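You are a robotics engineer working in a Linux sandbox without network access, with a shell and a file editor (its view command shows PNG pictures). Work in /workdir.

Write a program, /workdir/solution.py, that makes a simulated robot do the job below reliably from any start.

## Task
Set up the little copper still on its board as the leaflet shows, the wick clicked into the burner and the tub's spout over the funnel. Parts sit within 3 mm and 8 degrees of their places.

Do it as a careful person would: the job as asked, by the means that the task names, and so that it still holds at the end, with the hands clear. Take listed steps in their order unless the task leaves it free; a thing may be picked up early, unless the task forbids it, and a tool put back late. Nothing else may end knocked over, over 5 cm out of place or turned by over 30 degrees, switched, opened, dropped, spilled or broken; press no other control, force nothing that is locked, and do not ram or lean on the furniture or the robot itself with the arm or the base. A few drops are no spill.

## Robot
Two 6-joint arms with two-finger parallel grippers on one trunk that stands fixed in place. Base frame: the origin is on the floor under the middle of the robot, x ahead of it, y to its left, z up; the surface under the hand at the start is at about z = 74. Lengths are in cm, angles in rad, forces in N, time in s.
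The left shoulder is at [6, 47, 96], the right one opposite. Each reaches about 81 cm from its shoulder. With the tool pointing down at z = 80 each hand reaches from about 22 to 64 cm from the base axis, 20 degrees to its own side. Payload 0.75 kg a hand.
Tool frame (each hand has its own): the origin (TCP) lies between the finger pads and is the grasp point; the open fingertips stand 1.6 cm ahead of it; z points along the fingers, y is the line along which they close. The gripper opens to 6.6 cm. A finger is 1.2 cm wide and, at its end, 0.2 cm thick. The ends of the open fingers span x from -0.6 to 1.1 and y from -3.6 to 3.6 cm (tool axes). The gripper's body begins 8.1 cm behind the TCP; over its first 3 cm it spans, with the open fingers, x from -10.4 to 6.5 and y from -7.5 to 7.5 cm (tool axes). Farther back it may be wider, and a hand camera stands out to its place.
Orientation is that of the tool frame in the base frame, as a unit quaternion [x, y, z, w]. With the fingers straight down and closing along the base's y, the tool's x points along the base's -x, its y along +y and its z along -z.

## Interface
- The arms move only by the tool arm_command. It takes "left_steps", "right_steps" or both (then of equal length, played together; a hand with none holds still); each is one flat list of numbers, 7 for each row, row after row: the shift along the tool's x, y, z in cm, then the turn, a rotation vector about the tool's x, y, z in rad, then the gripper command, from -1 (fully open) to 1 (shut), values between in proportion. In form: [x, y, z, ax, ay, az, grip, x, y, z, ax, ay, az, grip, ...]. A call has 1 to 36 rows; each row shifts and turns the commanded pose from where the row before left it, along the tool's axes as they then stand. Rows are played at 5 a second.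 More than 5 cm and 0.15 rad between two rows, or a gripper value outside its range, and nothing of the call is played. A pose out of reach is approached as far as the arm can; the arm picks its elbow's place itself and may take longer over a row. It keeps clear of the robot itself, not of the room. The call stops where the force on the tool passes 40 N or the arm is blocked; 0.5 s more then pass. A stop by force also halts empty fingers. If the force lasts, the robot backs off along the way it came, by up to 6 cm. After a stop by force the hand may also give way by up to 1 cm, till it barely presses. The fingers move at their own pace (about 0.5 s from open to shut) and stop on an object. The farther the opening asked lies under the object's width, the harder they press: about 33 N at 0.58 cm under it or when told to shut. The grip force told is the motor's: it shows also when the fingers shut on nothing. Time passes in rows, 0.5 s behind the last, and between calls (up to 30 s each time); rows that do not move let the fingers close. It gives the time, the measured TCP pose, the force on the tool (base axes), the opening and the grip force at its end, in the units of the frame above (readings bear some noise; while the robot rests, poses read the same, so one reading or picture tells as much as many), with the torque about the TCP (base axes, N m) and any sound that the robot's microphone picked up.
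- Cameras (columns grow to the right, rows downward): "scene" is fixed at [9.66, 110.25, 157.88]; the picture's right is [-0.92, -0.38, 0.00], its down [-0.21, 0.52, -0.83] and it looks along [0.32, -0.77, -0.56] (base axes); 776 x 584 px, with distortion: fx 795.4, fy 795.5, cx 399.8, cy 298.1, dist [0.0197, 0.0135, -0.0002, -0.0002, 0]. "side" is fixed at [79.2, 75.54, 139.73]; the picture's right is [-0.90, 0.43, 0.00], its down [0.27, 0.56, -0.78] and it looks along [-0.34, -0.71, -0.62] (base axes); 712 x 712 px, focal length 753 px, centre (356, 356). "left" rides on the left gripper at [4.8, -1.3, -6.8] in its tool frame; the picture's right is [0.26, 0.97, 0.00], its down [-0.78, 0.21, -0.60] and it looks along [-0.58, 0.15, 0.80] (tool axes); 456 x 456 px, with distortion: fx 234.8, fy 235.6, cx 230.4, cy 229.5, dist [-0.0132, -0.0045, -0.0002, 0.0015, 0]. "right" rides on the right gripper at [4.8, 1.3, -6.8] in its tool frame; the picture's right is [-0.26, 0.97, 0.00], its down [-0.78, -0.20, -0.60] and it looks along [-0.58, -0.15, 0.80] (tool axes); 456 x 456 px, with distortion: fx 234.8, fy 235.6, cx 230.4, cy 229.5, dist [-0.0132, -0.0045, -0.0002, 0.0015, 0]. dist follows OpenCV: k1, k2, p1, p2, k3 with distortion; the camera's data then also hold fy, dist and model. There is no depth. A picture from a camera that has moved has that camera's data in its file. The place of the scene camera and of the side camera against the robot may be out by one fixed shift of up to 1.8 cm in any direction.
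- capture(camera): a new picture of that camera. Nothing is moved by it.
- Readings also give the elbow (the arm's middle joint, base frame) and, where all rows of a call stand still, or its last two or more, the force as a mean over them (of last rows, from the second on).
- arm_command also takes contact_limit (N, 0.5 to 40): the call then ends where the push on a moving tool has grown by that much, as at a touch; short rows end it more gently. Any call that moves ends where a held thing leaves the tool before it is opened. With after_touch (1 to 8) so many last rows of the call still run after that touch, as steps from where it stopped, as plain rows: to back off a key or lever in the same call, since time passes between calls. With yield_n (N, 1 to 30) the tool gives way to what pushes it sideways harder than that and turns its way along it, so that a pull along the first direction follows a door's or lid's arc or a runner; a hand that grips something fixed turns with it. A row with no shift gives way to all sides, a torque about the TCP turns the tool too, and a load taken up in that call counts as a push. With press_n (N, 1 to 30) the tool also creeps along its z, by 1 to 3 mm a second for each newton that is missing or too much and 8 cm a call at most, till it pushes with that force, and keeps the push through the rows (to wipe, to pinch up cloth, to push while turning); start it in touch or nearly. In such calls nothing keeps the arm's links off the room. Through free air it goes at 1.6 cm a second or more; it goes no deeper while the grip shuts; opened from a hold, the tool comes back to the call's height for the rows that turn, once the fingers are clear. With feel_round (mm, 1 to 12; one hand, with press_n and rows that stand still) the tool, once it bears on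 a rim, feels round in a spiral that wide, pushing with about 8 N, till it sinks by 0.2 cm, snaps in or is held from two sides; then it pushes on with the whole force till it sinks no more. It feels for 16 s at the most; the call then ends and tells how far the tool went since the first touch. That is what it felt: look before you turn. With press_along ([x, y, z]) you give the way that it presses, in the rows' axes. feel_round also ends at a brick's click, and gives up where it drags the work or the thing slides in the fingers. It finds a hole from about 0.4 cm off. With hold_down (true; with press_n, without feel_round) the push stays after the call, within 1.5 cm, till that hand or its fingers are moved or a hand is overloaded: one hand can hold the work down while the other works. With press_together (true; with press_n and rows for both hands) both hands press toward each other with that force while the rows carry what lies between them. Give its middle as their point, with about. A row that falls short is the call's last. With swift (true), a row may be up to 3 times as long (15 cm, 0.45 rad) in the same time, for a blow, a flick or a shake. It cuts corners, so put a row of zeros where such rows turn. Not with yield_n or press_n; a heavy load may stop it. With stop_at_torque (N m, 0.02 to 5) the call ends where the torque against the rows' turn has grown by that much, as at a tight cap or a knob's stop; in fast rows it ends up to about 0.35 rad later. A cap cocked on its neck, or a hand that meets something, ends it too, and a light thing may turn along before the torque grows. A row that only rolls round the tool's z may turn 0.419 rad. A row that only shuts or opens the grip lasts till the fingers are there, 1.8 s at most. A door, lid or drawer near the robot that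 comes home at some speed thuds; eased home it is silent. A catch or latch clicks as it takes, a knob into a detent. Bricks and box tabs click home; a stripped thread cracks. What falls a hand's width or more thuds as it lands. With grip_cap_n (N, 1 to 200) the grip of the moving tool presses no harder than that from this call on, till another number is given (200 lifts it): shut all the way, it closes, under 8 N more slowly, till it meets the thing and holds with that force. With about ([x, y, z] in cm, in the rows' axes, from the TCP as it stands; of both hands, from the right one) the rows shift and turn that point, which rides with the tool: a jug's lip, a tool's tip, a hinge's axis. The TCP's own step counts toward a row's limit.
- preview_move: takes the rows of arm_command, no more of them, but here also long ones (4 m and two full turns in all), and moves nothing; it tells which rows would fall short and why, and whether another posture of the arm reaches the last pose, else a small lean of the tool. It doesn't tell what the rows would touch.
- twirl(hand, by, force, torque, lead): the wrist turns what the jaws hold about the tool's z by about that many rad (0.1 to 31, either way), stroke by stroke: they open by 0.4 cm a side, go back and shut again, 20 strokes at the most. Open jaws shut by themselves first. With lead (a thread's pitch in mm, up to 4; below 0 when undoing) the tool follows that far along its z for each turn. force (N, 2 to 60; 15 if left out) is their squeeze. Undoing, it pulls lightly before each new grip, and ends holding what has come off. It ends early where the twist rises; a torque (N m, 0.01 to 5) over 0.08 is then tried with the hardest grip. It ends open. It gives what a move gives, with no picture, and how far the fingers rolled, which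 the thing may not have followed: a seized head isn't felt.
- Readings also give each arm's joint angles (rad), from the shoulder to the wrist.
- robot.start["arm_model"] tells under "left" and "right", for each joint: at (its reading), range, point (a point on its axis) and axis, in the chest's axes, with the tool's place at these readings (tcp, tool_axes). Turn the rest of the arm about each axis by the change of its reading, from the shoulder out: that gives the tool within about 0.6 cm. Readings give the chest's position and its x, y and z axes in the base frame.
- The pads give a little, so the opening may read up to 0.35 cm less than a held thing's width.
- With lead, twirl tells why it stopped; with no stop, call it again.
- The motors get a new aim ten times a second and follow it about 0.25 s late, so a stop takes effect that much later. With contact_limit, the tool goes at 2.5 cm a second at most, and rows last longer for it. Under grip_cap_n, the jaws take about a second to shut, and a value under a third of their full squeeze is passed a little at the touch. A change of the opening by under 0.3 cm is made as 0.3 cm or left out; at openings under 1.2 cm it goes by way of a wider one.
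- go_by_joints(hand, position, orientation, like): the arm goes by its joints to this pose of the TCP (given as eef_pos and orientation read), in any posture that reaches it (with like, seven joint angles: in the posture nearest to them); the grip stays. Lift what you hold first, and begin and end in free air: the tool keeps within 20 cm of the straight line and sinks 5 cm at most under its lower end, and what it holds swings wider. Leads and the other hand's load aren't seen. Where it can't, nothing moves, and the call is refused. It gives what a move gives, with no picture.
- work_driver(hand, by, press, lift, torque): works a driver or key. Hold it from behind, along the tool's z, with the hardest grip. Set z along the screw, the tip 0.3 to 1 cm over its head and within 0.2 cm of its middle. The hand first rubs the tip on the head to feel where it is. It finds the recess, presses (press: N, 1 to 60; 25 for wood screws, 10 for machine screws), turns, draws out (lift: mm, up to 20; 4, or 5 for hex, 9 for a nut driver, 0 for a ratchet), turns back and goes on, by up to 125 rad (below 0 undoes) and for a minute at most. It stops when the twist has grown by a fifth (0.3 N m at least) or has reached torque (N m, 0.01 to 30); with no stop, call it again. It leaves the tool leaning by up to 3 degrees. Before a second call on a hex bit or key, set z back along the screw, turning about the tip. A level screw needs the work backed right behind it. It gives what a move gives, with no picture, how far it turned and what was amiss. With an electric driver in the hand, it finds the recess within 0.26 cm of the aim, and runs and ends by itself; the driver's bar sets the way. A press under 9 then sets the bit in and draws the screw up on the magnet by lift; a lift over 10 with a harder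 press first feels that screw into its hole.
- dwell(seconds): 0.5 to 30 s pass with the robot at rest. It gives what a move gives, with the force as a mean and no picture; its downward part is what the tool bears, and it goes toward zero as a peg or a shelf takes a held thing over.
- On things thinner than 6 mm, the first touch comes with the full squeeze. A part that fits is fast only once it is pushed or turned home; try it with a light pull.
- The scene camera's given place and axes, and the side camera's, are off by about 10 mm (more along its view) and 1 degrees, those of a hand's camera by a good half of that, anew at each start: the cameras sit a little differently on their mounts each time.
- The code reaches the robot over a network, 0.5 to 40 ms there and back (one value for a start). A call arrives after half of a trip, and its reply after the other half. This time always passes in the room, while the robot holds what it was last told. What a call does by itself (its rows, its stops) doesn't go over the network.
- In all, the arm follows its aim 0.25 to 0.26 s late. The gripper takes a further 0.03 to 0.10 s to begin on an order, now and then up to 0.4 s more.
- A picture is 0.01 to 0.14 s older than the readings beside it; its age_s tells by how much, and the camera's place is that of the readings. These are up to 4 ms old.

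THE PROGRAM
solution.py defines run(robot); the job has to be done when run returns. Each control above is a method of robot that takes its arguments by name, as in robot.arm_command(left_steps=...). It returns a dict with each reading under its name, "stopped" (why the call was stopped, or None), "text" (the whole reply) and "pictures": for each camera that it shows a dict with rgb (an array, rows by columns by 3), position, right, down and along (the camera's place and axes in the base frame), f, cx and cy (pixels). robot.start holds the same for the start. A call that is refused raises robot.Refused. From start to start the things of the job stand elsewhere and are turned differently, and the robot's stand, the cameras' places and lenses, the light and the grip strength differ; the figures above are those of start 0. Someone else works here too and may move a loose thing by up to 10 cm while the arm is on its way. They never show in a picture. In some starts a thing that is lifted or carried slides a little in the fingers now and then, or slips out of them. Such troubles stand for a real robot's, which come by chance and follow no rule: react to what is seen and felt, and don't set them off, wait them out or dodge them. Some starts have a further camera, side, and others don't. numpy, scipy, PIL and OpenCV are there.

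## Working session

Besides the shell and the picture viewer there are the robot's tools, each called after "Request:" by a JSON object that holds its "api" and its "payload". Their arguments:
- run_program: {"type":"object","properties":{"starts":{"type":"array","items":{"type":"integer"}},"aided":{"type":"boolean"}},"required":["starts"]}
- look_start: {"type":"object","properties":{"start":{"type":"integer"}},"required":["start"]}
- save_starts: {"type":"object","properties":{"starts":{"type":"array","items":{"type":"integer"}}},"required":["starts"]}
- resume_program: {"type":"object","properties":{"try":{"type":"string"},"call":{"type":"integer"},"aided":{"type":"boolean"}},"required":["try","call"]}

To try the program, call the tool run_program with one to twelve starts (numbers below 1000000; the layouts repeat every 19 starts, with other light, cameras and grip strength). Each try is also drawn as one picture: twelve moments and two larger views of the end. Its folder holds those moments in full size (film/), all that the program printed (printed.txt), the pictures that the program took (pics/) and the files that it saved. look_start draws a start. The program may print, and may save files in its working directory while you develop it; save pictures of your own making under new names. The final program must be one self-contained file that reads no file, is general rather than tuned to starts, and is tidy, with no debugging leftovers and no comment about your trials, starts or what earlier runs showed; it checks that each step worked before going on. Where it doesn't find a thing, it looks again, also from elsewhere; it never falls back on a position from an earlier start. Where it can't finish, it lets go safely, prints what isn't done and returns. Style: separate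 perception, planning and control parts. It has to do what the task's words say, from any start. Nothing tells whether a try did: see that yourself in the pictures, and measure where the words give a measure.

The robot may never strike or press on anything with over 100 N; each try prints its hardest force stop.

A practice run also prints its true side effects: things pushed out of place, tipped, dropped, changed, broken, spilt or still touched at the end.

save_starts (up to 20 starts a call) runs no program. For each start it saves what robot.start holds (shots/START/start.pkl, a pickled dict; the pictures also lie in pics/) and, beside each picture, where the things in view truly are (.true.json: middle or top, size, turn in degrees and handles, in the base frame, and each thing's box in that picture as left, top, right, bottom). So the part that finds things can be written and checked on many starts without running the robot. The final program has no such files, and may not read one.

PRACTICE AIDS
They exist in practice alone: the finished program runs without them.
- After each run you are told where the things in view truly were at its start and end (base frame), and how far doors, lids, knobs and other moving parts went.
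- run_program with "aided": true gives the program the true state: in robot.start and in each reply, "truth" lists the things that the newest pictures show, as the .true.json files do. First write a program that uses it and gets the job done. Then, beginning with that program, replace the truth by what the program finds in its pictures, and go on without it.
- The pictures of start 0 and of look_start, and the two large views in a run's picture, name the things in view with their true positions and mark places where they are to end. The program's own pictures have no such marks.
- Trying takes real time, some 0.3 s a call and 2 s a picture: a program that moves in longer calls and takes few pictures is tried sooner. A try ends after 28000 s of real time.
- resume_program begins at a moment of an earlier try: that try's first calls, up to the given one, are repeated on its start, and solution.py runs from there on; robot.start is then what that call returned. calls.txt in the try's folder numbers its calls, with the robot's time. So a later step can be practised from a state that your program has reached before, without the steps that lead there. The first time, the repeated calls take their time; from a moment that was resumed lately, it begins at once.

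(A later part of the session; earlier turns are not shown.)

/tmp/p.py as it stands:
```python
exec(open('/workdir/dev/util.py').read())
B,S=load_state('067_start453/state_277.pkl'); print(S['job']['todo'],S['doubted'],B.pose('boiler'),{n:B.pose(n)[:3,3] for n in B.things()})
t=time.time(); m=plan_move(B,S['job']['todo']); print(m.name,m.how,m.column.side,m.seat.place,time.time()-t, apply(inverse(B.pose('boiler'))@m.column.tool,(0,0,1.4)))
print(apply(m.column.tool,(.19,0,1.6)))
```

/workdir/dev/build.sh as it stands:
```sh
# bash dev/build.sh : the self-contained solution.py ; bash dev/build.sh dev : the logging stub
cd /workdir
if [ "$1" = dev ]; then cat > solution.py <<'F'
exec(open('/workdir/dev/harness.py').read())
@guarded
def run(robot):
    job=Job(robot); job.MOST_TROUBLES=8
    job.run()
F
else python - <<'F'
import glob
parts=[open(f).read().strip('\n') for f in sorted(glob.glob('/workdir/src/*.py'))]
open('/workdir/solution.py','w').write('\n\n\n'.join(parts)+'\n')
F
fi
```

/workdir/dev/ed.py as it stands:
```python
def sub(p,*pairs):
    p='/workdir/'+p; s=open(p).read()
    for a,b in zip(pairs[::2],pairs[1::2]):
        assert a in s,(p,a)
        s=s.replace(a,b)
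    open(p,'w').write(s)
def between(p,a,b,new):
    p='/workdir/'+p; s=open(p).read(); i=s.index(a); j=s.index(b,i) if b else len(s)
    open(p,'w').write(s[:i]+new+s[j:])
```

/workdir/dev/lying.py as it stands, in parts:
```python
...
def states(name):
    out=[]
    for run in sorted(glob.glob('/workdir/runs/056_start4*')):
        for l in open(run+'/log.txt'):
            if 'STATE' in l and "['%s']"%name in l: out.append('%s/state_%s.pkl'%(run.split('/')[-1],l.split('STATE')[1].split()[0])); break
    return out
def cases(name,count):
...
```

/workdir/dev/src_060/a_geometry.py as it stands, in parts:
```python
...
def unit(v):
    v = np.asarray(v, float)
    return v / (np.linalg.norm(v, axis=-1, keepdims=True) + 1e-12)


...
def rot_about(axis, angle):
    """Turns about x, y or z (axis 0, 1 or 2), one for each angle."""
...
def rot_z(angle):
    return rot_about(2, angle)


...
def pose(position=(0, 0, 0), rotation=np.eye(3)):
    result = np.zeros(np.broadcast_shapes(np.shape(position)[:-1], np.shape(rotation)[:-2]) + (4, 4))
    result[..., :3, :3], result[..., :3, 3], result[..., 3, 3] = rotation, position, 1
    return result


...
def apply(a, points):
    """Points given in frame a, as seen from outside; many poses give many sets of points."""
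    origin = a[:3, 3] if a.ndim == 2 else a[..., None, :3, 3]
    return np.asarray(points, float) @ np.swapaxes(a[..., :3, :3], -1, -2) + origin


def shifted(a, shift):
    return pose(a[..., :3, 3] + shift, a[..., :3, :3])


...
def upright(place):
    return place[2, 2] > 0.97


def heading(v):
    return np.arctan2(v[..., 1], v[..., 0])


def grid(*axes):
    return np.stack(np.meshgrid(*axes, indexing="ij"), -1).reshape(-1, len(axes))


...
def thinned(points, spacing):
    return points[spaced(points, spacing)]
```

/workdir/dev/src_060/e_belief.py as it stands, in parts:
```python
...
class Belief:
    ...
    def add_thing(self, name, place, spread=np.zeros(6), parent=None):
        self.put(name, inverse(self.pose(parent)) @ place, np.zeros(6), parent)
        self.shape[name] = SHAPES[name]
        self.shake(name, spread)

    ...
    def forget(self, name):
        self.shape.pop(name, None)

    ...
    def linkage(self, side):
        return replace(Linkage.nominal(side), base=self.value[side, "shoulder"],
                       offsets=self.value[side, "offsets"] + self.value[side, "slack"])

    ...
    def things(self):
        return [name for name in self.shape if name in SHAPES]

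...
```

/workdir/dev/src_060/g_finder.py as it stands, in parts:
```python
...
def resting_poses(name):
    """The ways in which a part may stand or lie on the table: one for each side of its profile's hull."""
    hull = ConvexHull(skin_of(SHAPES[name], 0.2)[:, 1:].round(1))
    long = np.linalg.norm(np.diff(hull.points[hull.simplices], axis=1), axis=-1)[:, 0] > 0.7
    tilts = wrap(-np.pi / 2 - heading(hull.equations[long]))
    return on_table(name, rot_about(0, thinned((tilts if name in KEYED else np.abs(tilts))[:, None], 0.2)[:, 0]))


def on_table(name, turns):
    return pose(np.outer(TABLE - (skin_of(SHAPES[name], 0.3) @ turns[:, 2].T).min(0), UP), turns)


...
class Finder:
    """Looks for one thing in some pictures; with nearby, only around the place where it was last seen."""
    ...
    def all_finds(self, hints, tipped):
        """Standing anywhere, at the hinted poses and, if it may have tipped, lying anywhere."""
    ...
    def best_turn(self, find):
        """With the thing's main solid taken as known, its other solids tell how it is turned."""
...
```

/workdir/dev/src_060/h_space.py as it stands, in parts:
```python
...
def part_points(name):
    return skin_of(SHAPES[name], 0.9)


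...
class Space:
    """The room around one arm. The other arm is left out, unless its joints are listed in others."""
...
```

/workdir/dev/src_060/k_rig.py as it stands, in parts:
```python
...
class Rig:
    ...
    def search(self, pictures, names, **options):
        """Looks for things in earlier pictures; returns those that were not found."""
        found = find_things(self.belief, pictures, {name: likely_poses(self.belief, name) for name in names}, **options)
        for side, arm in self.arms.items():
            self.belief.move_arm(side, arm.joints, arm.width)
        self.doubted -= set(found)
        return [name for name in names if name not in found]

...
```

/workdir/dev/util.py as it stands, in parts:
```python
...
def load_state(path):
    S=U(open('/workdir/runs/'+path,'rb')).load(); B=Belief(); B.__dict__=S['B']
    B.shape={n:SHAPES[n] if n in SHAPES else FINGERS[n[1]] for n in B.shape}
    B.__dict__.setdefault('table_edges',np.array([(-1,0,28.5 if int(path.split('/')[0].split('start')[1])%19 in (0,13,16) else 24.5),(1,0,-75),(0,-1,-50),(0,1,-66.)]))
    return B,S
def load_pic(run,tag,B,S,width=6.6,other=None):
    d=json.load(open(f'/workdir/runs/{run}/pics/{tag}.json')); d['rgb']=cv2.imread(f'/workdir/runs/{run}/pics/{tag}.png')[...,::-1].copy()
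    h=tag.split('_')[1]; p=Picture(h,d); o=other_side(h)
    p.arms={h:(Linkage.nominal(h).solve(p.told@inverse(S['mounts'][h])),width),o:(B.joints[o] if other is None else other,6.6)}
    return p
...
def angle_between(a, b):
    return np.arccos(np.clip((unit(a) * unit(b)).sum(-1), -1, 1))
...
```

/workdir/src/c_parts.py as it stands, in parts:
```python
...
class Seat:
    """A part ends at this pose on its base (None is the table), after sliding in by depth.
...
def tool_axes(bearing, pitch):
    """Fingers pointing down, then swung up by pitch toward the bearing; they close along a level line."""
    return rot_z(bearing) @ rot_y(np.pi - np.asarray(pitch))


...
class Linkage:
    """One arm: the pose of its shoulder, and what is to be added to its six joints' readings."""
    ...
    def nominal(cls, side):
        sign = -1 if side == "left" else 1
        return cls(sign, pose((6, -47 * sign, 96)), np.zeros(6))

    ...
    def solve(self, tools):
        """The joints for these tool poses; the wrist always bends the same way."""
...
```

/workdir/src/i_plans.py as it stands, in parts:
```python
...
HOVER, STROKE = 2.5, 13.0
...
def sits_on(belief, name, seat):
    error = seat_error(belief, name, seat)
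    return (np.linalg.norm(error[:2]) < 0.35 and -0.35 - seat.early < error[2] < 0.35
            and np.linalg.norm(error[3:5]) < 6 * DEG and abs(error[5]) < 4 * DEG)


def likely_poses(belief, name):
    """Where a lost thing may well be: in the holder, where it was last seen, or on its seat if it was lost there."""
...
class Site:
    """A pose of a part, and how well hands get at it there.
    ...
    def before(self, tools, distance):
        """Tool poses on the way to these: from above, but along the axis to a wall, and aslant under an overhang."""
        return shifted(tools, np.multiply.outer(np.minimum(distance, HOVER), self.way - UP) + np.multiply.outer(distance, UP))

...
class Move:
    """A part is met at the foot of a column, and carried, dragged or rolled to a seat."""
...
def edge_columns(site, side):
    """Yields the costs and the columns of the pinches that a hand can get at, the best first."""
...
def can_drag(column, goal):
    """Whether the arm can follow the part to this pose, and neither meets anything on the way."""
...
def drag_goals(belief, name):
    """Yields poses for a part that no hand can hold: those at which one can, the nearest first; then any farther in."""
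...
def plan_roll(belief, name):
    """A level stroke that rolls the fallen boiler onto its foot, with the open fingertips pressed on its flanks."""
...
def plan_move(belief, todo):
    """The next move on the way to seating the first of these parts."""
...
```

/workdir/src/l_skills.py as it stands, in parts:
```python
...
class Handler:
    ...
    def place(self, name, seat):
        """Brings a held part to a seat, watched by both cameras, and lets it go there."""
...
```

```bash
cd /workdir && python - <<'F'
exec(open('dev/ed.py').read())
sub('src/g_finder.py','''    """The ways in which a part may stand or lie on the table: one for each side of its profile's hull."""
''','''    """The ways in which a part may stand or lie: one for each side of its profile's hull; the tub rolls onto its spout."""
''','''    return on_table(name, rot_about(0, thinned((tilts if name in KEYED else np.abs(tilts))[:, None], 0.2)[:, 0]))
''','''    tilts = thinned((tilts if name in KEYED else np.abs(tilts))[:, None], 0.2)[:, 0]
    return on_table(name, rot_about(0, tilts) @ rot_z(-0.46 * np.sin(tilts) * (name == "tub")))
''')
F
cat > /tmp/p3.py <<'F'
exec(open('/workdir/dev/util.py').read())
run='073_start449'
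caps=[int(l.split()[0]) for l in open(f'/workdir/runs/{run}/calls.txt') if 'capture' in l and int(l.split()[0])>822]
fs=sorted([f[:-4] for f in os.listdir(f'/workdir/runs/{run}/pics') if f.endswith('png') and not f.startswith('000')],key=lambda f:int(f.split('_')[0]))
tag=dict(zip(caps[-len(fs):],fs))
L=Linkage.nominal('left'); park=L.solve(pose((30,-40*L.sign,103),tool_axes(0,.1)))
def show(f): return '%.2f %s tilt%d head%d spoutz%.2f seen%s'%(f.mark,f.place[:3,3],angle_between(f.place[:3,2],UP)/DEG,heading(f.place[:3,2])/DEG,f.place[2,0],f.spout_seen)
print([r[2,:3] for r in resting_poses('tub')])
for st,a,b in ((903,867,871),(903,904,908),(903,904,913),(949,968,971),(987,989,993),(987,989,997),(1021,1022,1026)):
    B,S=load_state(run+'/state_%d.pkl'%st); ps=[load_pic(run,tag[c],B,S,6.6,park) for c in tag if a<=c<=b]
    fs=sorted(Finder(B,ps,'tub',True).all_finds(likely_poses(B,'tub'),True),key=lambda f:-f.mark)
    print(a,b,len(ps),show(fs[0]),'| best_turn',show(Finder(B,ps,'tub').best_turn(fs[0])),flush=True)
F
OMP_NUM_THREADS=1 python /tmp/p3.py
```

```text
[array([-0.44, -0.9 ,  0.  ]), array([0., 0., 1.]), array([-0.44,  0.9 ,  0.  ]), array([-0., -0., -1.])]
867 871 2 0.86 [ 52.91 -29.61  77.63] tilt89 head-91 spoutz-0.32 seenFalse | best_turn 0.86 [ 52.9  -29.63  77.61] tilt89 head-91 spoutz-0.30 seenFalse
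904 908 2 1.01 [ 50.77 -30.58  77.64] tilt89 head-29 spoutz-0.43 seenTrue | best_turn 1.01 [ 50.82 -30.45  77.64] tilt89 head-29 spoutz-0.43 seenTrue
904 913 4 1.04 [ 50.87 -30.25  77.64] tilt89 head-29 spoutz-0.43 seenTrue | best_turn 1.03 [ 50.78 -30.35  77.65] tilt89 head-29 spoutz-0.43 seenTrue
968 971 2 1.01 [ 50.96 -30.34  77.63] tilt89 head-28 spoutz-0.43 seenTrue | best_turn 1.01 [ 50.98 -30.3   77.63] tilt89 head-28 spoutz-0.43 seenTrue
989 993 2 1.00 [ 51.43 -31.82  77.64] tilt89 head-17 spoutz-0.43 seenTrue | best_turn 1.00 [ 51.43 -31.81  77.64] tilt89 head-17 spoutz-0.43 seenTrue
989 997 4 1.04 [ 51.47 -31.77  77.64] tilt89 head-17 spoutz-0.43 seenTrue | best_turn 1.03 [ 51.44 -31.77  77.64] tilt89 head-17 spoutz-0.43 seenTrue
1022 1026 2 0.96 [ 54.32 -29.55  77.64] tilt89 head-84 spoutz-0.43 seenTrue | best_turn 0.98 [ 54.35 -29.51  77.64] tilt89 head-84 spoutz-0.42 seenTrue
```

```bash
cd /workdir; awk 'length>120 {print FILENAME": "FNR": "length}' src/*.py; diff -ru dev/src_060 src; cat dev/dr.py | head -30
```

```text
src/g_finder.py: 28: 123
src/i_plans.py: 81: 126
src/i_plans.py: 431: 122
src/i_plans.py: 459: 122
src/i_plans.py: 460: 122
diff -ru dev/src_060/g_finder.py src/g_finder.py
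--- dev/src_060/g_finder.py	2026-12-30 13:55:42.403442542 +0000
+++ src/g_finder.py	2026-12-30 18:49:06.588728000 +0000
@@ -25,11 +25,12 @@
 
 @cache
 def resting_poses(name):
-    """The ways in which a part may stand or lie on the table: one for each side of its profile's hull."""
+    """The ways in which a part may stand or lie: one for each side of its profile's hull; the tub rolls onto its spout."""
     hull = ConvexHull(skin_of(SHAPES[name], 0.2)[:, 1:].round(1))
     long = np.linalg.norm(np.diff(hull.points[hull.simplices], axis=1), axis=-1)[:, 0] > 0.7
     tilts = wrap(-np.pi / 2 - heading(hull.equations[long]))
-    return on_table(name, rot_about(0, thinned((tilts if name in KEYED else np.abs(tilts))[:, None], 0.2)[:, 0]))
+    tilts = thinned((tilts if name in KEYED else np.abs(tilts))[:, None], 0.2)[:, 0]
+    return on_table(name, rot_about(0, tilts) @ rot_z(-0.46 * np.sin(tilts) * (name == "tub")))
 
 
 def on_table(name, turns):
diff -ru dev/src_060/i_plans.py src/i_plans.py
--- dev/src_060/i_plans.py	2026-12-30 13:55:42.403542222 +0000
+++ src/i_plans.py	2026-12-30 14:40:21.664396075 +0000
@@ -3,7 +3,7 @@
 # Planning: how to hold a part, where to set it down on the way, and from where to look
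 # =====================================================================================
 
-HOVER = 2.5
+HOVER, STROKE = 2.5, 13.0
 PITCHES = np.multiply.outer([1, -1], [0.1, 10, 20, 28, 36, 44, 52, 60, 75, 90, 105, 120, 133, 145, 160]).ravel() * DEG
 TURNS = np.arange(0, 360, 10) * DEG
 FAIR_COST = 6.5
@@ -71,13 +71,14 @@
         self.name, self.place, self.belief, self.hold = name, place, belief.branch(), hold or HOLDS[name]
         self.belief.add_thing(name, place)
         self.opening = self.hold.release_opening if depth else self.hold.approach_opening
-        self.way = place[:3, 2] if self.hold.wall else UP
+        overhang = max(-place[2, 2], 0) * (name == "boiler")
+        self.way = place[:3, 2] if self.hold.wall else unit(UP + 0.9 * overhang * place[:3, 2])
         foot = apply(place, part_points(name))[:, 2].min()
         self.rise = max(CRUISE - foot, depth + HOVER + 1) + HOVER * (1 - self.way[2])
 
     def before(self, tools, distance):
-        """Tool poses on the way to these: a hand comes from above, but gets at a wall along the part's axis."""
-        return shifted(tools, min(distance, HOVER) * self.way + max(distance - HOVER, 0) * UP)
+        """Tool poses on the way to these: from above, but along the axis to a wall, and aslant under an overhang."""
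+        return shifted(tools, np.multiply.outer(np.minimum(distance, HOVER), self.way - UP) + np.multiply.outer(distance, UP))
 
     def rate(self, side, tools, eased=False):
         """What each tool pose costs, and its joints; eased limits are for a part that is in the hand already."""
@@ -304,11 +305,11 @@
 
 @dataclass
 class Move:
-    """A part is taken at the foot of a column, and carried or dragged to a seat."""
+    """A part is met at the foot of a column, and carried, dragged or rolled to a seat."""
     name: str
     column: Column
     seat: Seat
-    dragged: bool = False
+    how: str = "carried"
 
 
 def present_site(belief, name):
@@ -394,11 +395,10 @@
 def edge_grips(site, side):
     """Tool poses at which the fingertips pinch a part anywhere, and how squarely they meet its faces there."""
     dice, linkage = np.random.default_rng(len(site.belief.failed_grips.get(site.name, ()))), site.belief.linkage(side)
-    bearing, pitch = dice.uniform((-0.6, 0.2), (0.6, 1.25), (30000, 2)).T
-    axes = tool_axes(heading(site.place[:3, 3] - linkage.base[:3, 3]) + bearing, pitch)
+    axes = tool_axes(*dice.uniform((-np.pi, 0), (np.pi, 1.25), (150000, 2)).T)
     tips = apply(site.place, dice.choice(part_points(site.name), len(axes)) + dice.normal(0, 0.4, (len(axes), 3)))
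     tools = pose(tips - axes @ (0.19, 0, 1.4), axes)
-    tools = tools[np.argsort(linkage.room(linkage.solve(tools), eased=True) < 0, kind="stable")[:3000]]
+    tools = tools[np.argsort(linkage.room(linkage.solve(tools), eased=True) < 0, kind="stable")[:12000]]
     steps = np.arange(-OPEN, OPEN, 0.1)
     lines = apply(inverse(site.place) @ tools, grid([0.19], steps, [1.4])).reshape(-1, 3)
     gaps = in_batches(lambda points: distance_to(SHAPES[site.name], points), lines, 20000).reshape(-1, len(steps))
@@ -411,38 +411,75 @@
 def edge_columns(site, side):
     """Yields the costs and the columns of the pinches that a hand can get at, the best first."""
     space, (tools, squareness) = Space(site.belief, side), edge_grips(site, side)
+    square = squareness > (0.72 if upright(site.place) else 0.88)
+    tools, squareness = tools[square], squareness[square]
     costs = site.rate(side, tools, eased=True)[0] + 30 * (1 - squareness) + 0.3 * (tools[:, 2, 3] - TABLE)
     for index in np.argsort(costs)[:np.isfinite(costs).sum()]:
-        way_down = space.linkage.solve(shifted(tools[index], np.outer((0, 1.2, 2.5, 4.5), UP)))
-        if squareness[index] > 0.72 and space.clearance(way_down, OPEN).min() > 0.05:
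+        way_down = space.linkage.solve(site.before(tools[index], np.array((0, 1.2, 2.5, 4.5))))
+        if (space.clearance(way_down, OPEN) > (0.05, 0.25, 0.25, 0.25)).all():
             yield costs[index], Column(side, tools[index], site)
 
 
-def can_drag(column, shift):
-    """Whether the part and the hand meet nothing on this way over the table."""
-    site, shifts = column.site, np.linspace(0, shift, 7)
-    space, points = Space(site.belief, column.side, skip=[site.name]), apply(site.place, part_points(site.name))
-    spare = spare_room(points + shifts[:, None], np.full(len(points), 0.5), space.obstacles)
-    postures = space.linkage.solve(shifted(column.tool, shifts))
+def drag_motions(start, goal):
+    """The motions that take a part over the table from one pose to another, step by step."""
+    return nudged(start, np.linspace(0, difference(goal, start), 9)) @ inverse(start)
+
+
+def can_drag(column, goal):
+    """Whether the arm can follow the part to this pose, and neither meets anything on the way."""
+    site, motions = column.site, drag_motions(column.site.place, goal)
+    space, points = Space(site.belief, column.side, skip=[site.name]), apply(motions @ site.place, part_points(site.name))
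+    postures = space.linkage.solve(motions @ column.tool)
+    if space.linkage.room(postures, eased=True).min() < 0.03 or np.abs(np.diff(postures, axis=0)).max() > 0.6:
+        return False
+    spare = np.minimum(spare_room(points, np.full(points.shape[1], 0.5), space.obstacles),
+                       site.belief.inland(points.reshape(-1, 3)).reshape(len(points), -1).min(1) - 1.5)
     return spare.min() >= min(spare[0] - 0.05, 0) and space.clearance(postures, OPEN).min() > 0
 
 
+def drag_goals(belief, name):
+    """Yields poses for a part that no hand can hold: those at which one can, the nearest first; then any farther in."""
+    place = belief.pose(name)
+    middle = apply(place, part_points(name)).mean(0)
+    steps = grid((0, -5, 5), (0, -5, 5), np.array([0] if upright(place) else [0, -35, 35, -70, 70, -105, 105]) * DEG)
+    for x, y, turn in steps[np.argsort(np.linalg.norm(steps * (1, 1, 5), axis=1))[1:]]:
+        goal = pose(middle + (x, y, 0), rot_z(turn)) @ shifted(place, -middle)
+        if Site(belief, name, goal).least_cost < 4.5:
+            yield goal
+    inwards = np.array([(belief.linkage(side).base - place)[:3, 3] * (1, 1, 0) for side in SIDES])
+    inward = min(inwards, key=np.linalg.norm)
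+    ways = sorted(product((9, 6, 3.5), np.arange(-60, 61, 20) * DEG), key=lambda way: -way[0] * np.cos(way[1]))
+    for length, turn in ways if np.linalg.norm(inward) > 55 else ():
+        yield shifted(place, length * rot_z(turn) @ unit(inward))
+
+
 def plan_drag(belief, name):
-    """A move that drags a far part toward a shoulder, where it can be held properly."""
+    """A move that drags or turns a part by its edge, toward where it can be held properly."""
+    site = Site(belief, name, belief.pose(name), hold=BY_THE_EDGE)
+    pinches = sorted((pinch for side in SIDES for pinch in islice(edge_columns(site, side), 8)), key=lambda pair: pair[0])
+    return next((Move(name, column, Seat(None, goal), "dragged") for goal in (drag_goals(belief, name) if pinches else ())
+                 for _, column in pinches if can_drag(column, goal)), None)
+
+
+def plan_roll(belief, name):
+    """A level stroke that rolls the fallen boiler onto its foot, with the open fingertips pressed on its flanks."""
     site = Site(belief, name, belief.pose(name), hold=BY_THE_EDGE)
-    inwards = np.array([(belief.linkage(side).base - site.place)[:3, 3] * (1, 1, 0) for side in SIDES])
-    if np.linalg.norm(inwards, axis=1).min() < 55:
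-        return None
-    ways = [(cost - length * np.cos(turn), column, length * rot_z(turn) @ unit(inward))
-            for side, inward in zip(SIDES, inwards) for cost, column in islice(edge_columns(site, side), 4)
-            for length in (9, 6, 3.5) for turn in np.arange(-60, 61, 20) * DEG]
-    return next((Move(name, column, Seat(None, shifted(site.place, shift)), dragged=True)
-                 for _, column, shift in sorted(ways, key=lambda way: way[0]) if can_drag(column, shift)), None)
+    along, points = unit(-site.place[:3, 2] * (1, 1, 0)), apply(site.place, skin_of(SHAPES[name], 0.2))
+    flanks = points[np.abs((points - site.place[:3, 3]) @ np.cross(UP, along)) > OPEN / 2]
+    top = flanks[flanks[:, 2] > flanks[:, 2].max() - 0.3].mean(0) - 0.25 * UP
+    axes = tool_axes(*grid(heading(along) + np.array([0, np.pi]), np.arange(-40, 56, 8) * DEG).T)
+    tools, goal = pose(top - axes @ (0.19, 0, 1.6), axes), shifted(site.place, STROKE * along)
+    costs = np.array([site.rate(side, tools, eased=True)[0] for side in SIDES])
+    columns = (Column(SIDES[side], tools[index], site)
+               for side, index in sorted(np.argwhere(np.isfinite(costs)), key=lambda pair: costs[tuple(pair)]))
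+    return next((Move(name, column, Seat(None, goal), "rolled") for column in columns if can_drag(column, goal)), None)
 
 
 def plan_detour(belief, then, name, cost):
     """A move to a stop that beats the cost of the direct way; a fallen part that has none is righted first."""
-    move = plan_stopover(belief, then, name, cost) if cost > FAIR_COST else None
+    move = plan_roll(belief, name) if name == "boiler" and belief.pose(name)[2, 2] < 0.5 else None
+    if move is None and cost > FAIR_COST:
+        move = plan_stopover(belief, then, name, cost)
     if move is None and np.isinf(cost) and not upright(belief.pose(name)):
         return plan_righting(belief, name)
     return move
diff -ru dev/src_060/l_skills.py src/l_skills.py
--- dev/src_060/l_skills.py	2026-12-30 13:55:42.403563272 +0000
+++ src/l_skills.py	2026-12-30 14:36:00.616027335 +0000
@@ -38,7 +38,7 @@
         """Looks whether a thing, and what it rests on, are where they are believed to be."""
         scores = self.rig.look(sides, [name, self.belief.root(name)])
         shown = [scores[link] for link in self.belief.chain(name) if link in scores]
-        if max(shown, default=not must_show) < SURE:
+        if max(shown, default=not must_show) < SURE - 0.1 * (name == "wick"):
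             self.rig.doubted.add(self.belief.root(name))
         if self.belief.root(name) in self.rig.doubted or scores.get(name, 1) < 0.5:
             raise Trouble(f"the {name} is not where it was believed to be")
@@ -59,8 +59,8 @@
                 self.inch(side, step * np.repeat([1, attempt == 0], 3), tolerance=0.08)
                 self.confirm([side], site.name)
 
-    def close_on(self, column):
-        """Goes down a column and shuts the fingers at its foot."""
+    def go_down(self, column):
+        """Brings the open fingers to the foot of a column."""
         belief, side, name = self.belief, column.side, column.site.name
         if not upright(belief.pose(name)):
             jolt(belief, name, 0.2)
@@ -70,24 +70,34 @@
             if gap > 0.08:
                 self.slide(side, -gap * column.site.way)
                 self.rig.look([side], [name])
-        self.set_opening(side, 0, column.site.hold.force)
 
     def drag(self, column, seat):
-        """Pinches a part and draws it over the table; where it has got to is looked for afterwards."""
+        """Pinches a part and draws or turns it on the table; where it has got to is looked for afterwards."""
         rig, belief, side, name = self.rig, self.belief, column.side, column.site.name
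-        self.close_on(column)
+        self.go_down(column)
+        self.set_opening(side, 0, column.site.hold.force)
         rig.doubted.add(name)
-        start, shift = belief.pose(side), (seat.place - belief.pose(name))[:3, 3] * (1, 1, 0)
-        for offset in (0.3 * UP, shift + 0.3 * UP, shift):
-            rig.glide(side, shifted(start, offset), 0.12)
+        tools = drag_motions(column.site.place, seat.place) @ belief.pose(side)
+        for tool in (*shifted(tools, 0.3 * UP), tools[-1]):
+            rig.glide(side, tool, 0.12)
         belief.add_thing(name, seat.place, np.ones(6))
         self.set_opening(side, OPEN)
         self.draw_back(side)
 
+    def roll(self, column, seat):
+        """Strokes the open fingertips over a lying part, which rolls along under them; it is looked for afterwards."""
+        belief, side, name = self.belief, column.side, column.site.name
+        self.go_down(column)
+        self.rig.doubted.add(name)
+        self.rig.glide(side, drag_motions(column.site.place, seat.place)[-1] @ column.tool_now(belief), 0.12)
+        belief.add_thing(name, pose((*seat.place[:2, 3], TABLE)), np.ones(6))
+        self.draw_back(side)
+
     def pick(self, column):
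         """Grips a part at the foot of a column and lifts it."""
         rig, belief, side, name, hold = self.rig, self.belief, column.side, column.site.name, column.site.hold
-        self.close_on(column)
+        self.go_down(column)
+        self.set_opening(side, 0, hold.force)
         if not -hold.play < rig.arms[side].width - hold.width < 0.3:
             self.set_opening(side, hold.approach_opening)
             rig.doubted.add(name)
@@ -177,7 +187,9 @@
         belief, side = self.belief, self.belief.parent[name]
         step = seat_error(belief, name, seat) + np.r_[goal, 0, 0, 0]
         step[3:] *= turn and np.linalg.norm(step[3:]) > (0.008 if name == "pipe" else 0.015)
-        tool = nudged(belief.pose(name), step) @ inverse(belief.value[name])
+        tool, linkage = nudged(belief.pose(name), step) @ inverse(belief.value[name]), belief.linkage(side)
+        if linkage.room(linkage.solve(tool), eased=True) < -0.1:
+            raise Trouble(f"the {name} cannot be lined up as it is held")
         if goal[2] > seat.depth + 2:
             self.rig.glide(side, tool)
         else:
@@ -218,7 +230,10 @@
             slack = 0.8 if end < height < seat.depth - 1 else self.HIGH
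             for attempt in range(3):
                 self.lower(name, seat, sides, bias + height * UP, caught=attempt > 0)
-                if -self.lacking(name, seat, 0)[2] < max(height, 0) + slack:
+                lack = self.lacking(name, seat, bias)
+                if np.linalg.norm(lack[:2]) > 0.45:
+                    return False
+                if -lack[2] < max(height, 0) + slack:
                     break
             else:
                 return False
diff -ru dev/src_060/m_job.py src/m_job.py
--- dev/src_060/m_job.py	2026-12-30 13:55:42.403579692 +0000
+++ src/m_job.py	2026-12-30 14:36:00.616146985 +0000
@@ -78,8 +78,8 @@
                 raise
             failed = belief.failed_grips.get(move.name, ())
             belief.failed_grips[move.name] = (*failed, move.column.tool)
-            if move.dragged:
-                return handler.drag(move.column, move.seat)
+            if move.how != "carried":
+                return (handler.drag if move.how == "dragged" else handler.roll)(move.column, move.seat)
             handler.pick(move.column)
             handler.place(move.name, move.seat)
             belief.failed_grips[move.name] = failed
# drift of parts while lowering, in (inward, tangential)
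import re,sys,numpy as np
np.set_printoptions(precision=2,suppress=True,linewidth=200)
rows=[]
for run in sys.argv[1:]:
    cur=None
    for line in open(f'/workdir/runs/{run}/log.txt'):
        m=re.search(r"insert (\w+) seat\((\w+) .*'(\w+)'\]",line)
        if m: cur=dict(n=m[1],side=m[3],steer=[],lower=[],t=float(line[:6])) if m[2]!='None' else None
        if not cur: continue
        m=re.search(r'(steer|lower) h(\S+) lack \[(.*?)\]',line)
        if m: cur[m[1]].append(np.array(m[3].split(),float))
        m=re.search(r'settle \w+ \[(.*?)\]',line)
        if m:
            y={'burner':1,'wick':1,'trivet':1,'boiler':1,'sieve':1,'helmet':1}.get(cur['n'],0)*12
            u=np.array([6-49,(47 if cur['side']=='left' else -47)-y]); u=u/np.linalg.norm(u); R=np.array([u,[-u[1],u[0]]]); R[1]*=1 if cur['side']=='left' else -1
            e=np.array(m[1].split(),float)
            rows.append((cur['n'],len(cur['steer']),len(cur['lower']),R@cur['steer'][-1][:2],R@cur['lower'][0][:2],R@cur['lower'][-1][:2],R@e[:2],cur['lower'][0][2],cur['lower'][-1][2])); cur=None
for n in dict.fromkeys(r[0] for r in rows):
    s=[r for r in rows if r[0]==n]; print('%-12s'%n,[r[1] for r in s],[r[2] for r in s],*[np.mean([r[k] for r in s],0).round(2) for k in range(3,9)])
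print('mean',*[np.mean([r[k] for r in rows],0).round(3) for k in range(3,9)]); print('std ',*[np.std([r[k] for r in rows],0).round(3) for k in range(3,9)])
```

```bash
cd /workdir && python - <<'F'
exec(open('dev/ed.py').read())
sub('src/g_finder.py','''    """The ways in which a part may stand or lie: one for each side of its profile's hull; the tub rolls onto its spout."""
''','''    """The ways in which a part may stand or lie on the table: one for each side of its profile's hull.

    A lying tub rolls until its spout touches the table.
    """
''')
sub('src/i_plans.py','''        return shifted(tools, np.multiply.outer(np.minimum(distance, HOVER), self.way - UP) + np.multiply.outer(distance, UP))
''','''        return shifted(tools, min(distance, HOVER) * self.way + max(distance - HOVER, 0) * UP)
''','''site.before(tools[index], np.array((0, 1.2, 2.5, 4.5))))''','''np.array([site.before(tools[index], gap) for gap in (0, 1.2, 2.5, 4.5)]))''',
'''    space, points = Space(site.belief, column.side, skip=[site.name]), apply(motions @ site.place, part_points(site.name))
    postures = space.linkage.solve(motions @ column.tool)
''','''    space = Space(site.belief, column.side, skip=[site.name])
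    postures, points = space.linkage.solve(motions @ column.tool), apply(motions @ site.place, part_points(site.name))
''')
between('src/i_plans.py','def drag_goals(','def plan_roll(','''def drag_goals(belief, name):
    """Yields better poses for a part: for a lying one, the nearest at which it can be held; for a far one, nearer ones."""
    place = belief.pose(name)
    middle = apply(place, part_points(name)).mean(0)
    steps = grid((0, -5, 5), (0, -5, 5), np.array([0, -35, 35, -70, 70, -105, 105]) * DEG)
    for x, y, turn in () if upright(place) else steps[np.argsort(np.linalg.norm(steps * (1, 1, 5), axis=1))[1:]]:
        goal = pose(middle + (x, y, 0), rot_z(turn)) @ shifted(place, -middle)
        if Site(belief, name, goal).least_cost < 4.5:
            yield goal
    inward = min(((belief.linkage(side).base - place)[:3, 3] * (1, 1, 0) for side in SIDES), key=np.linalg.norm)
    ways = sorted(product((9, 6, 3.5), np.arange(-60, 61, 20) * DEG), key=lambda way: -way[0] * np.cos(way[1]))
    for length, turn in ways if np.linalg.norm(inward) > 55 else ():
        yield shifted(place, length * rot_z(turn) @ unit(inward))


def plan_drag(belief, name):
    """A move that drags or turns a part by its edge, toward where it can be held properly."""
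    site = Site(belief, name, belief.pose(name), hold=BY_THE_EDGE)
    pinches = [pinch for side in SIDES for pinch in islice(edge_columns(site, side), 8)]
    for goal in drag_goals(belief, name) if pinches else ():
        for _, column in sorted(pinches, key=lambda pinch: pinch[0]):
            if can_drag(column, goal):
                return Move(name, column, Seat(None, goal), "dragged")
    return None


''')
sub('src/i_plans.py','''"""Yields better poses for a part: for a lying one, the nearest at which it can be held; for a far one, nearer ones."""''',
'''"""Yields poses close by at which a lying part can be held; then, for a far part, poses nearer to a shoulder."""''')
F
awk 'length>120 {print FILENAME": "FNR": "length}' src/*.py
cat > /tmp/p4.py <<'F'
exec(open('/workdir/dev/util.py').read())
import re
# the same plans as before on recorded states? and what happens in the former no-plan states
for run in sys.argv[1:]:
    L=open('/workdir/runs/%s/log.txt'%run).read().split('\n'); states=sorted({int(m[1]) for l in L for m in [re.search(r'STATE (\d+)',l)] if m})
    for c in states[:9]:
        B,S=load_state('%s/state_%d.pkl'%(run,c)); todo=S['job']['todo']
        if not todo or any(B.parent[n] in SIDES for n in B.things()) or sits_on(B,todo[0],SEATS[todo[0]]): continue
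        t=time.time()
        try: m=plan_move(B,todo); out=(m.name,m.how,m.column.side,m.seat.base,(m.seat.place-B.pose(m.name))[:2,3])
        except Trouble as e: out=e
        print(run,c,todo[0],B.pose(todo[0])[:3,3],out,'%.0fs'%(time.time()-t),flush=True)
F
cat > /tmp/p5.py <<'F'
__name__='x'; exec(open('/workdir/dev/lying.py').read())
for name in ('burner','tub','helmet'):
    B,todo=next(cases(name,1))
    for n in B.things():
        if n not in (name,'leaflet'): B.forget(n)
    B.add_thing('leaflet',pose((95,10,74),rot_z(-90*DEG))); B.table_edges=np.array([(-1,0,24.5),(1,0,-90),(0,-1,-50),(0,1,-66.)])
    for x in (78,81):
        P=pose((x,40,74)); B.add_thing(name,P); t=time.time(); m=plan_drag(B,name)
        print(name,x,'grip %.1f'%Site(B,name,P).least_cost,m and (m.seat.place-P)[:2,3],'%.0fs'%(time.time()-t),flush=True)
F
export OMP_NUM_THREADS=1 OPENBLAS_NUM_THREADS=1; (timeout 200 python /tmp/p5.py > /tmp/a.txt 2>&1; timeout 60 python /tmp/p.py 2>&1 | tail -6 >> /tmp/a.txt) & timeout 240 python /tmp/p4.py 067_start449; wait; cat /tmp/a.txt
```

```text
067_start449 24 burner [46.61 51.55 74.  ] ('burner', 'carried', 'left', 'board', array([-54.61, -51.55])) 2s
067_start449 95 wick [27.25 -0.27 75.  ] ('pipe', 'carried', 'left', 'holder', array([-37.3 ,  -3.52])) 12s
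067_start449 159 wick [27.29  0.   74.99] ('wick', 'carried', 'left', None, array([10.71, 10.  ])) 18s
067_start449 200 wick [37.56 10.37 75.  ] ('wick', 'carried', 'left', 'burner', array([-37.56, -10.37])) 7s
067_start449 294 trivet [35.27 37.66 74.  ] ('trivet', 'carried', 'left', 'board', array([-43.27, -37.66])) 1s
067_start449 363 boiler [50.04 33.09 74.  ] ('boiler', 'carried', 'left', 'trivet', array([-50.04, -33.09])) 1s
067_start449 412 sieve [61.39 52.63 74.  ] ('sieve', 'carried', 'left', 'boiler', array([-61.39, -52.63])) 1s
067_start449 460 helmet [73.37 41.4  74.  ] ('helmet', 'carried', 'left', 'boiler', array([-73.37, -41.4 ])) 1s
burner 78 grip 4.6 [-8.95  0.92] 3s
burner 81 grip inf [-8.96  0.89] 2s
tub 78 grip 3.3 [-8.95  0.95] 6s
tub 81 grip inf [-8.95  0.91] 6s
helmet 78 grip 2.1 [-8.95  0.94] 3s
helmet 81 grip 4.5 [-8.95  0.91] 3s
 [ 0.    0.    0.    1.  ]] {'holder': array([37.26,  6.42, 74.01]), 'pipe': array([37.66,  3.39, 74.99]), 'board': array([56.56,  9.74, 74.01]), 'leaflet': array([76.32,  7.37, 74.  ]), 'boiler': array([59.6 , 45.42, 81.13]), 'tub': array([ 64.58, -18.99,  74.  ]), 'trivet': array([59.96,  2.5 , 75.42]), 'pillar': array([ 54.61, -35.09,  74.  ]), 'coil': array([ 43.09, -30.85,  73.99]), 'helmet': array([58.51, 55.79, 73.99]), 'burner': array([60.04,  2.61, 75.43]), 'flask': array([ 45.17, -20.61,  73.99]), 'thermometer': array([38.45, 14.09, 74.85]), 'sieve': array([40.85, 54.76, 74.01]), 'funnel': array([ 47.79, -12.73,  74.01]), 'wick': array([60.01,  2.63, 77.2 ])}
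boiler rolled left [[-0.68  0.41  0.62 50.01]
 [ 0.74  0.37  0.56 36.65]
 [-0.    0.83 -0.55 81.13]
 [ 0.    0.    0.    1.  ]] 2.093446731567383 [-0.11  3.56  1.29]
[61.87 47.36 83.12]
```

```bash
cd /workdir && bash dev/build.sh && cp solution.py dev/final_075.py && md5sum solution.py && python - <<'F'
import ast,re,collections
s=open('/workdir/solution.py').read(); t=ast.parse(s)
names=collections.Counter(re.findall(r'[A-Za-z_]\w*',s))
defs=[n.name for n in ast.walk(t) if isinstance(n,(ast.FunctionDef,ast.ClassDef))]+[a.asname or a.name for n in t.body if isinstance(n,(ast.Import,ast.ImportFrom)) for a in n.names]
print('unused:',[d for d in defs if names[d]<2 and not d.startswith('__')]); print('file access:',re.findall(r'\bopen\(|pickle|/workdir|truth',s)); print(len(s.split('\n')),'lines')
exec(compile(s,'solution.py','exec'),{'__name__':'s'})
F
cat dev/judge.py
```

```text
c3f0d3a2a50dc808ae967711e499b9ac  solution.py
unused: []
file access: []
2859 lines
# lines: start boardx boardy yaw, then x y of burner trivet boiler sieve helmet pillar tub coil pipe thermometer flask funnel
import sys,numpy as np
N='bur tri boi sie hel pil tub coi pip the fla fun'.split(); X=np.array([-8,-8,-8,-8,-8,4,6.1,4,-2,-4.4,11.5,11.5])
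for l in sys.stdin:
    v=np.array(l.split(),float)
    if not len(v): continue
    P=v[4:].reshape(12,2); best=None
    def err(dy): a=np.radians(v[3]+dy); return np.linalg.norm(P-v[1:3]-X[:,None]*[np.cos(a),np.sin(a)],axis=1)
    e=err(0); d=min(np.linspace(-.5,.5,21),key=lambda d:(err(d)**2).sum()); f=err(d)
    print(int(v[0]),'as printed: max %.2f (%s)'%(e.max(),N[e.argmax()]),'| yaw rounding fitted %+.2f: max %.2f (%s)'%(d,f.max(),N[f.argmax()]))
```

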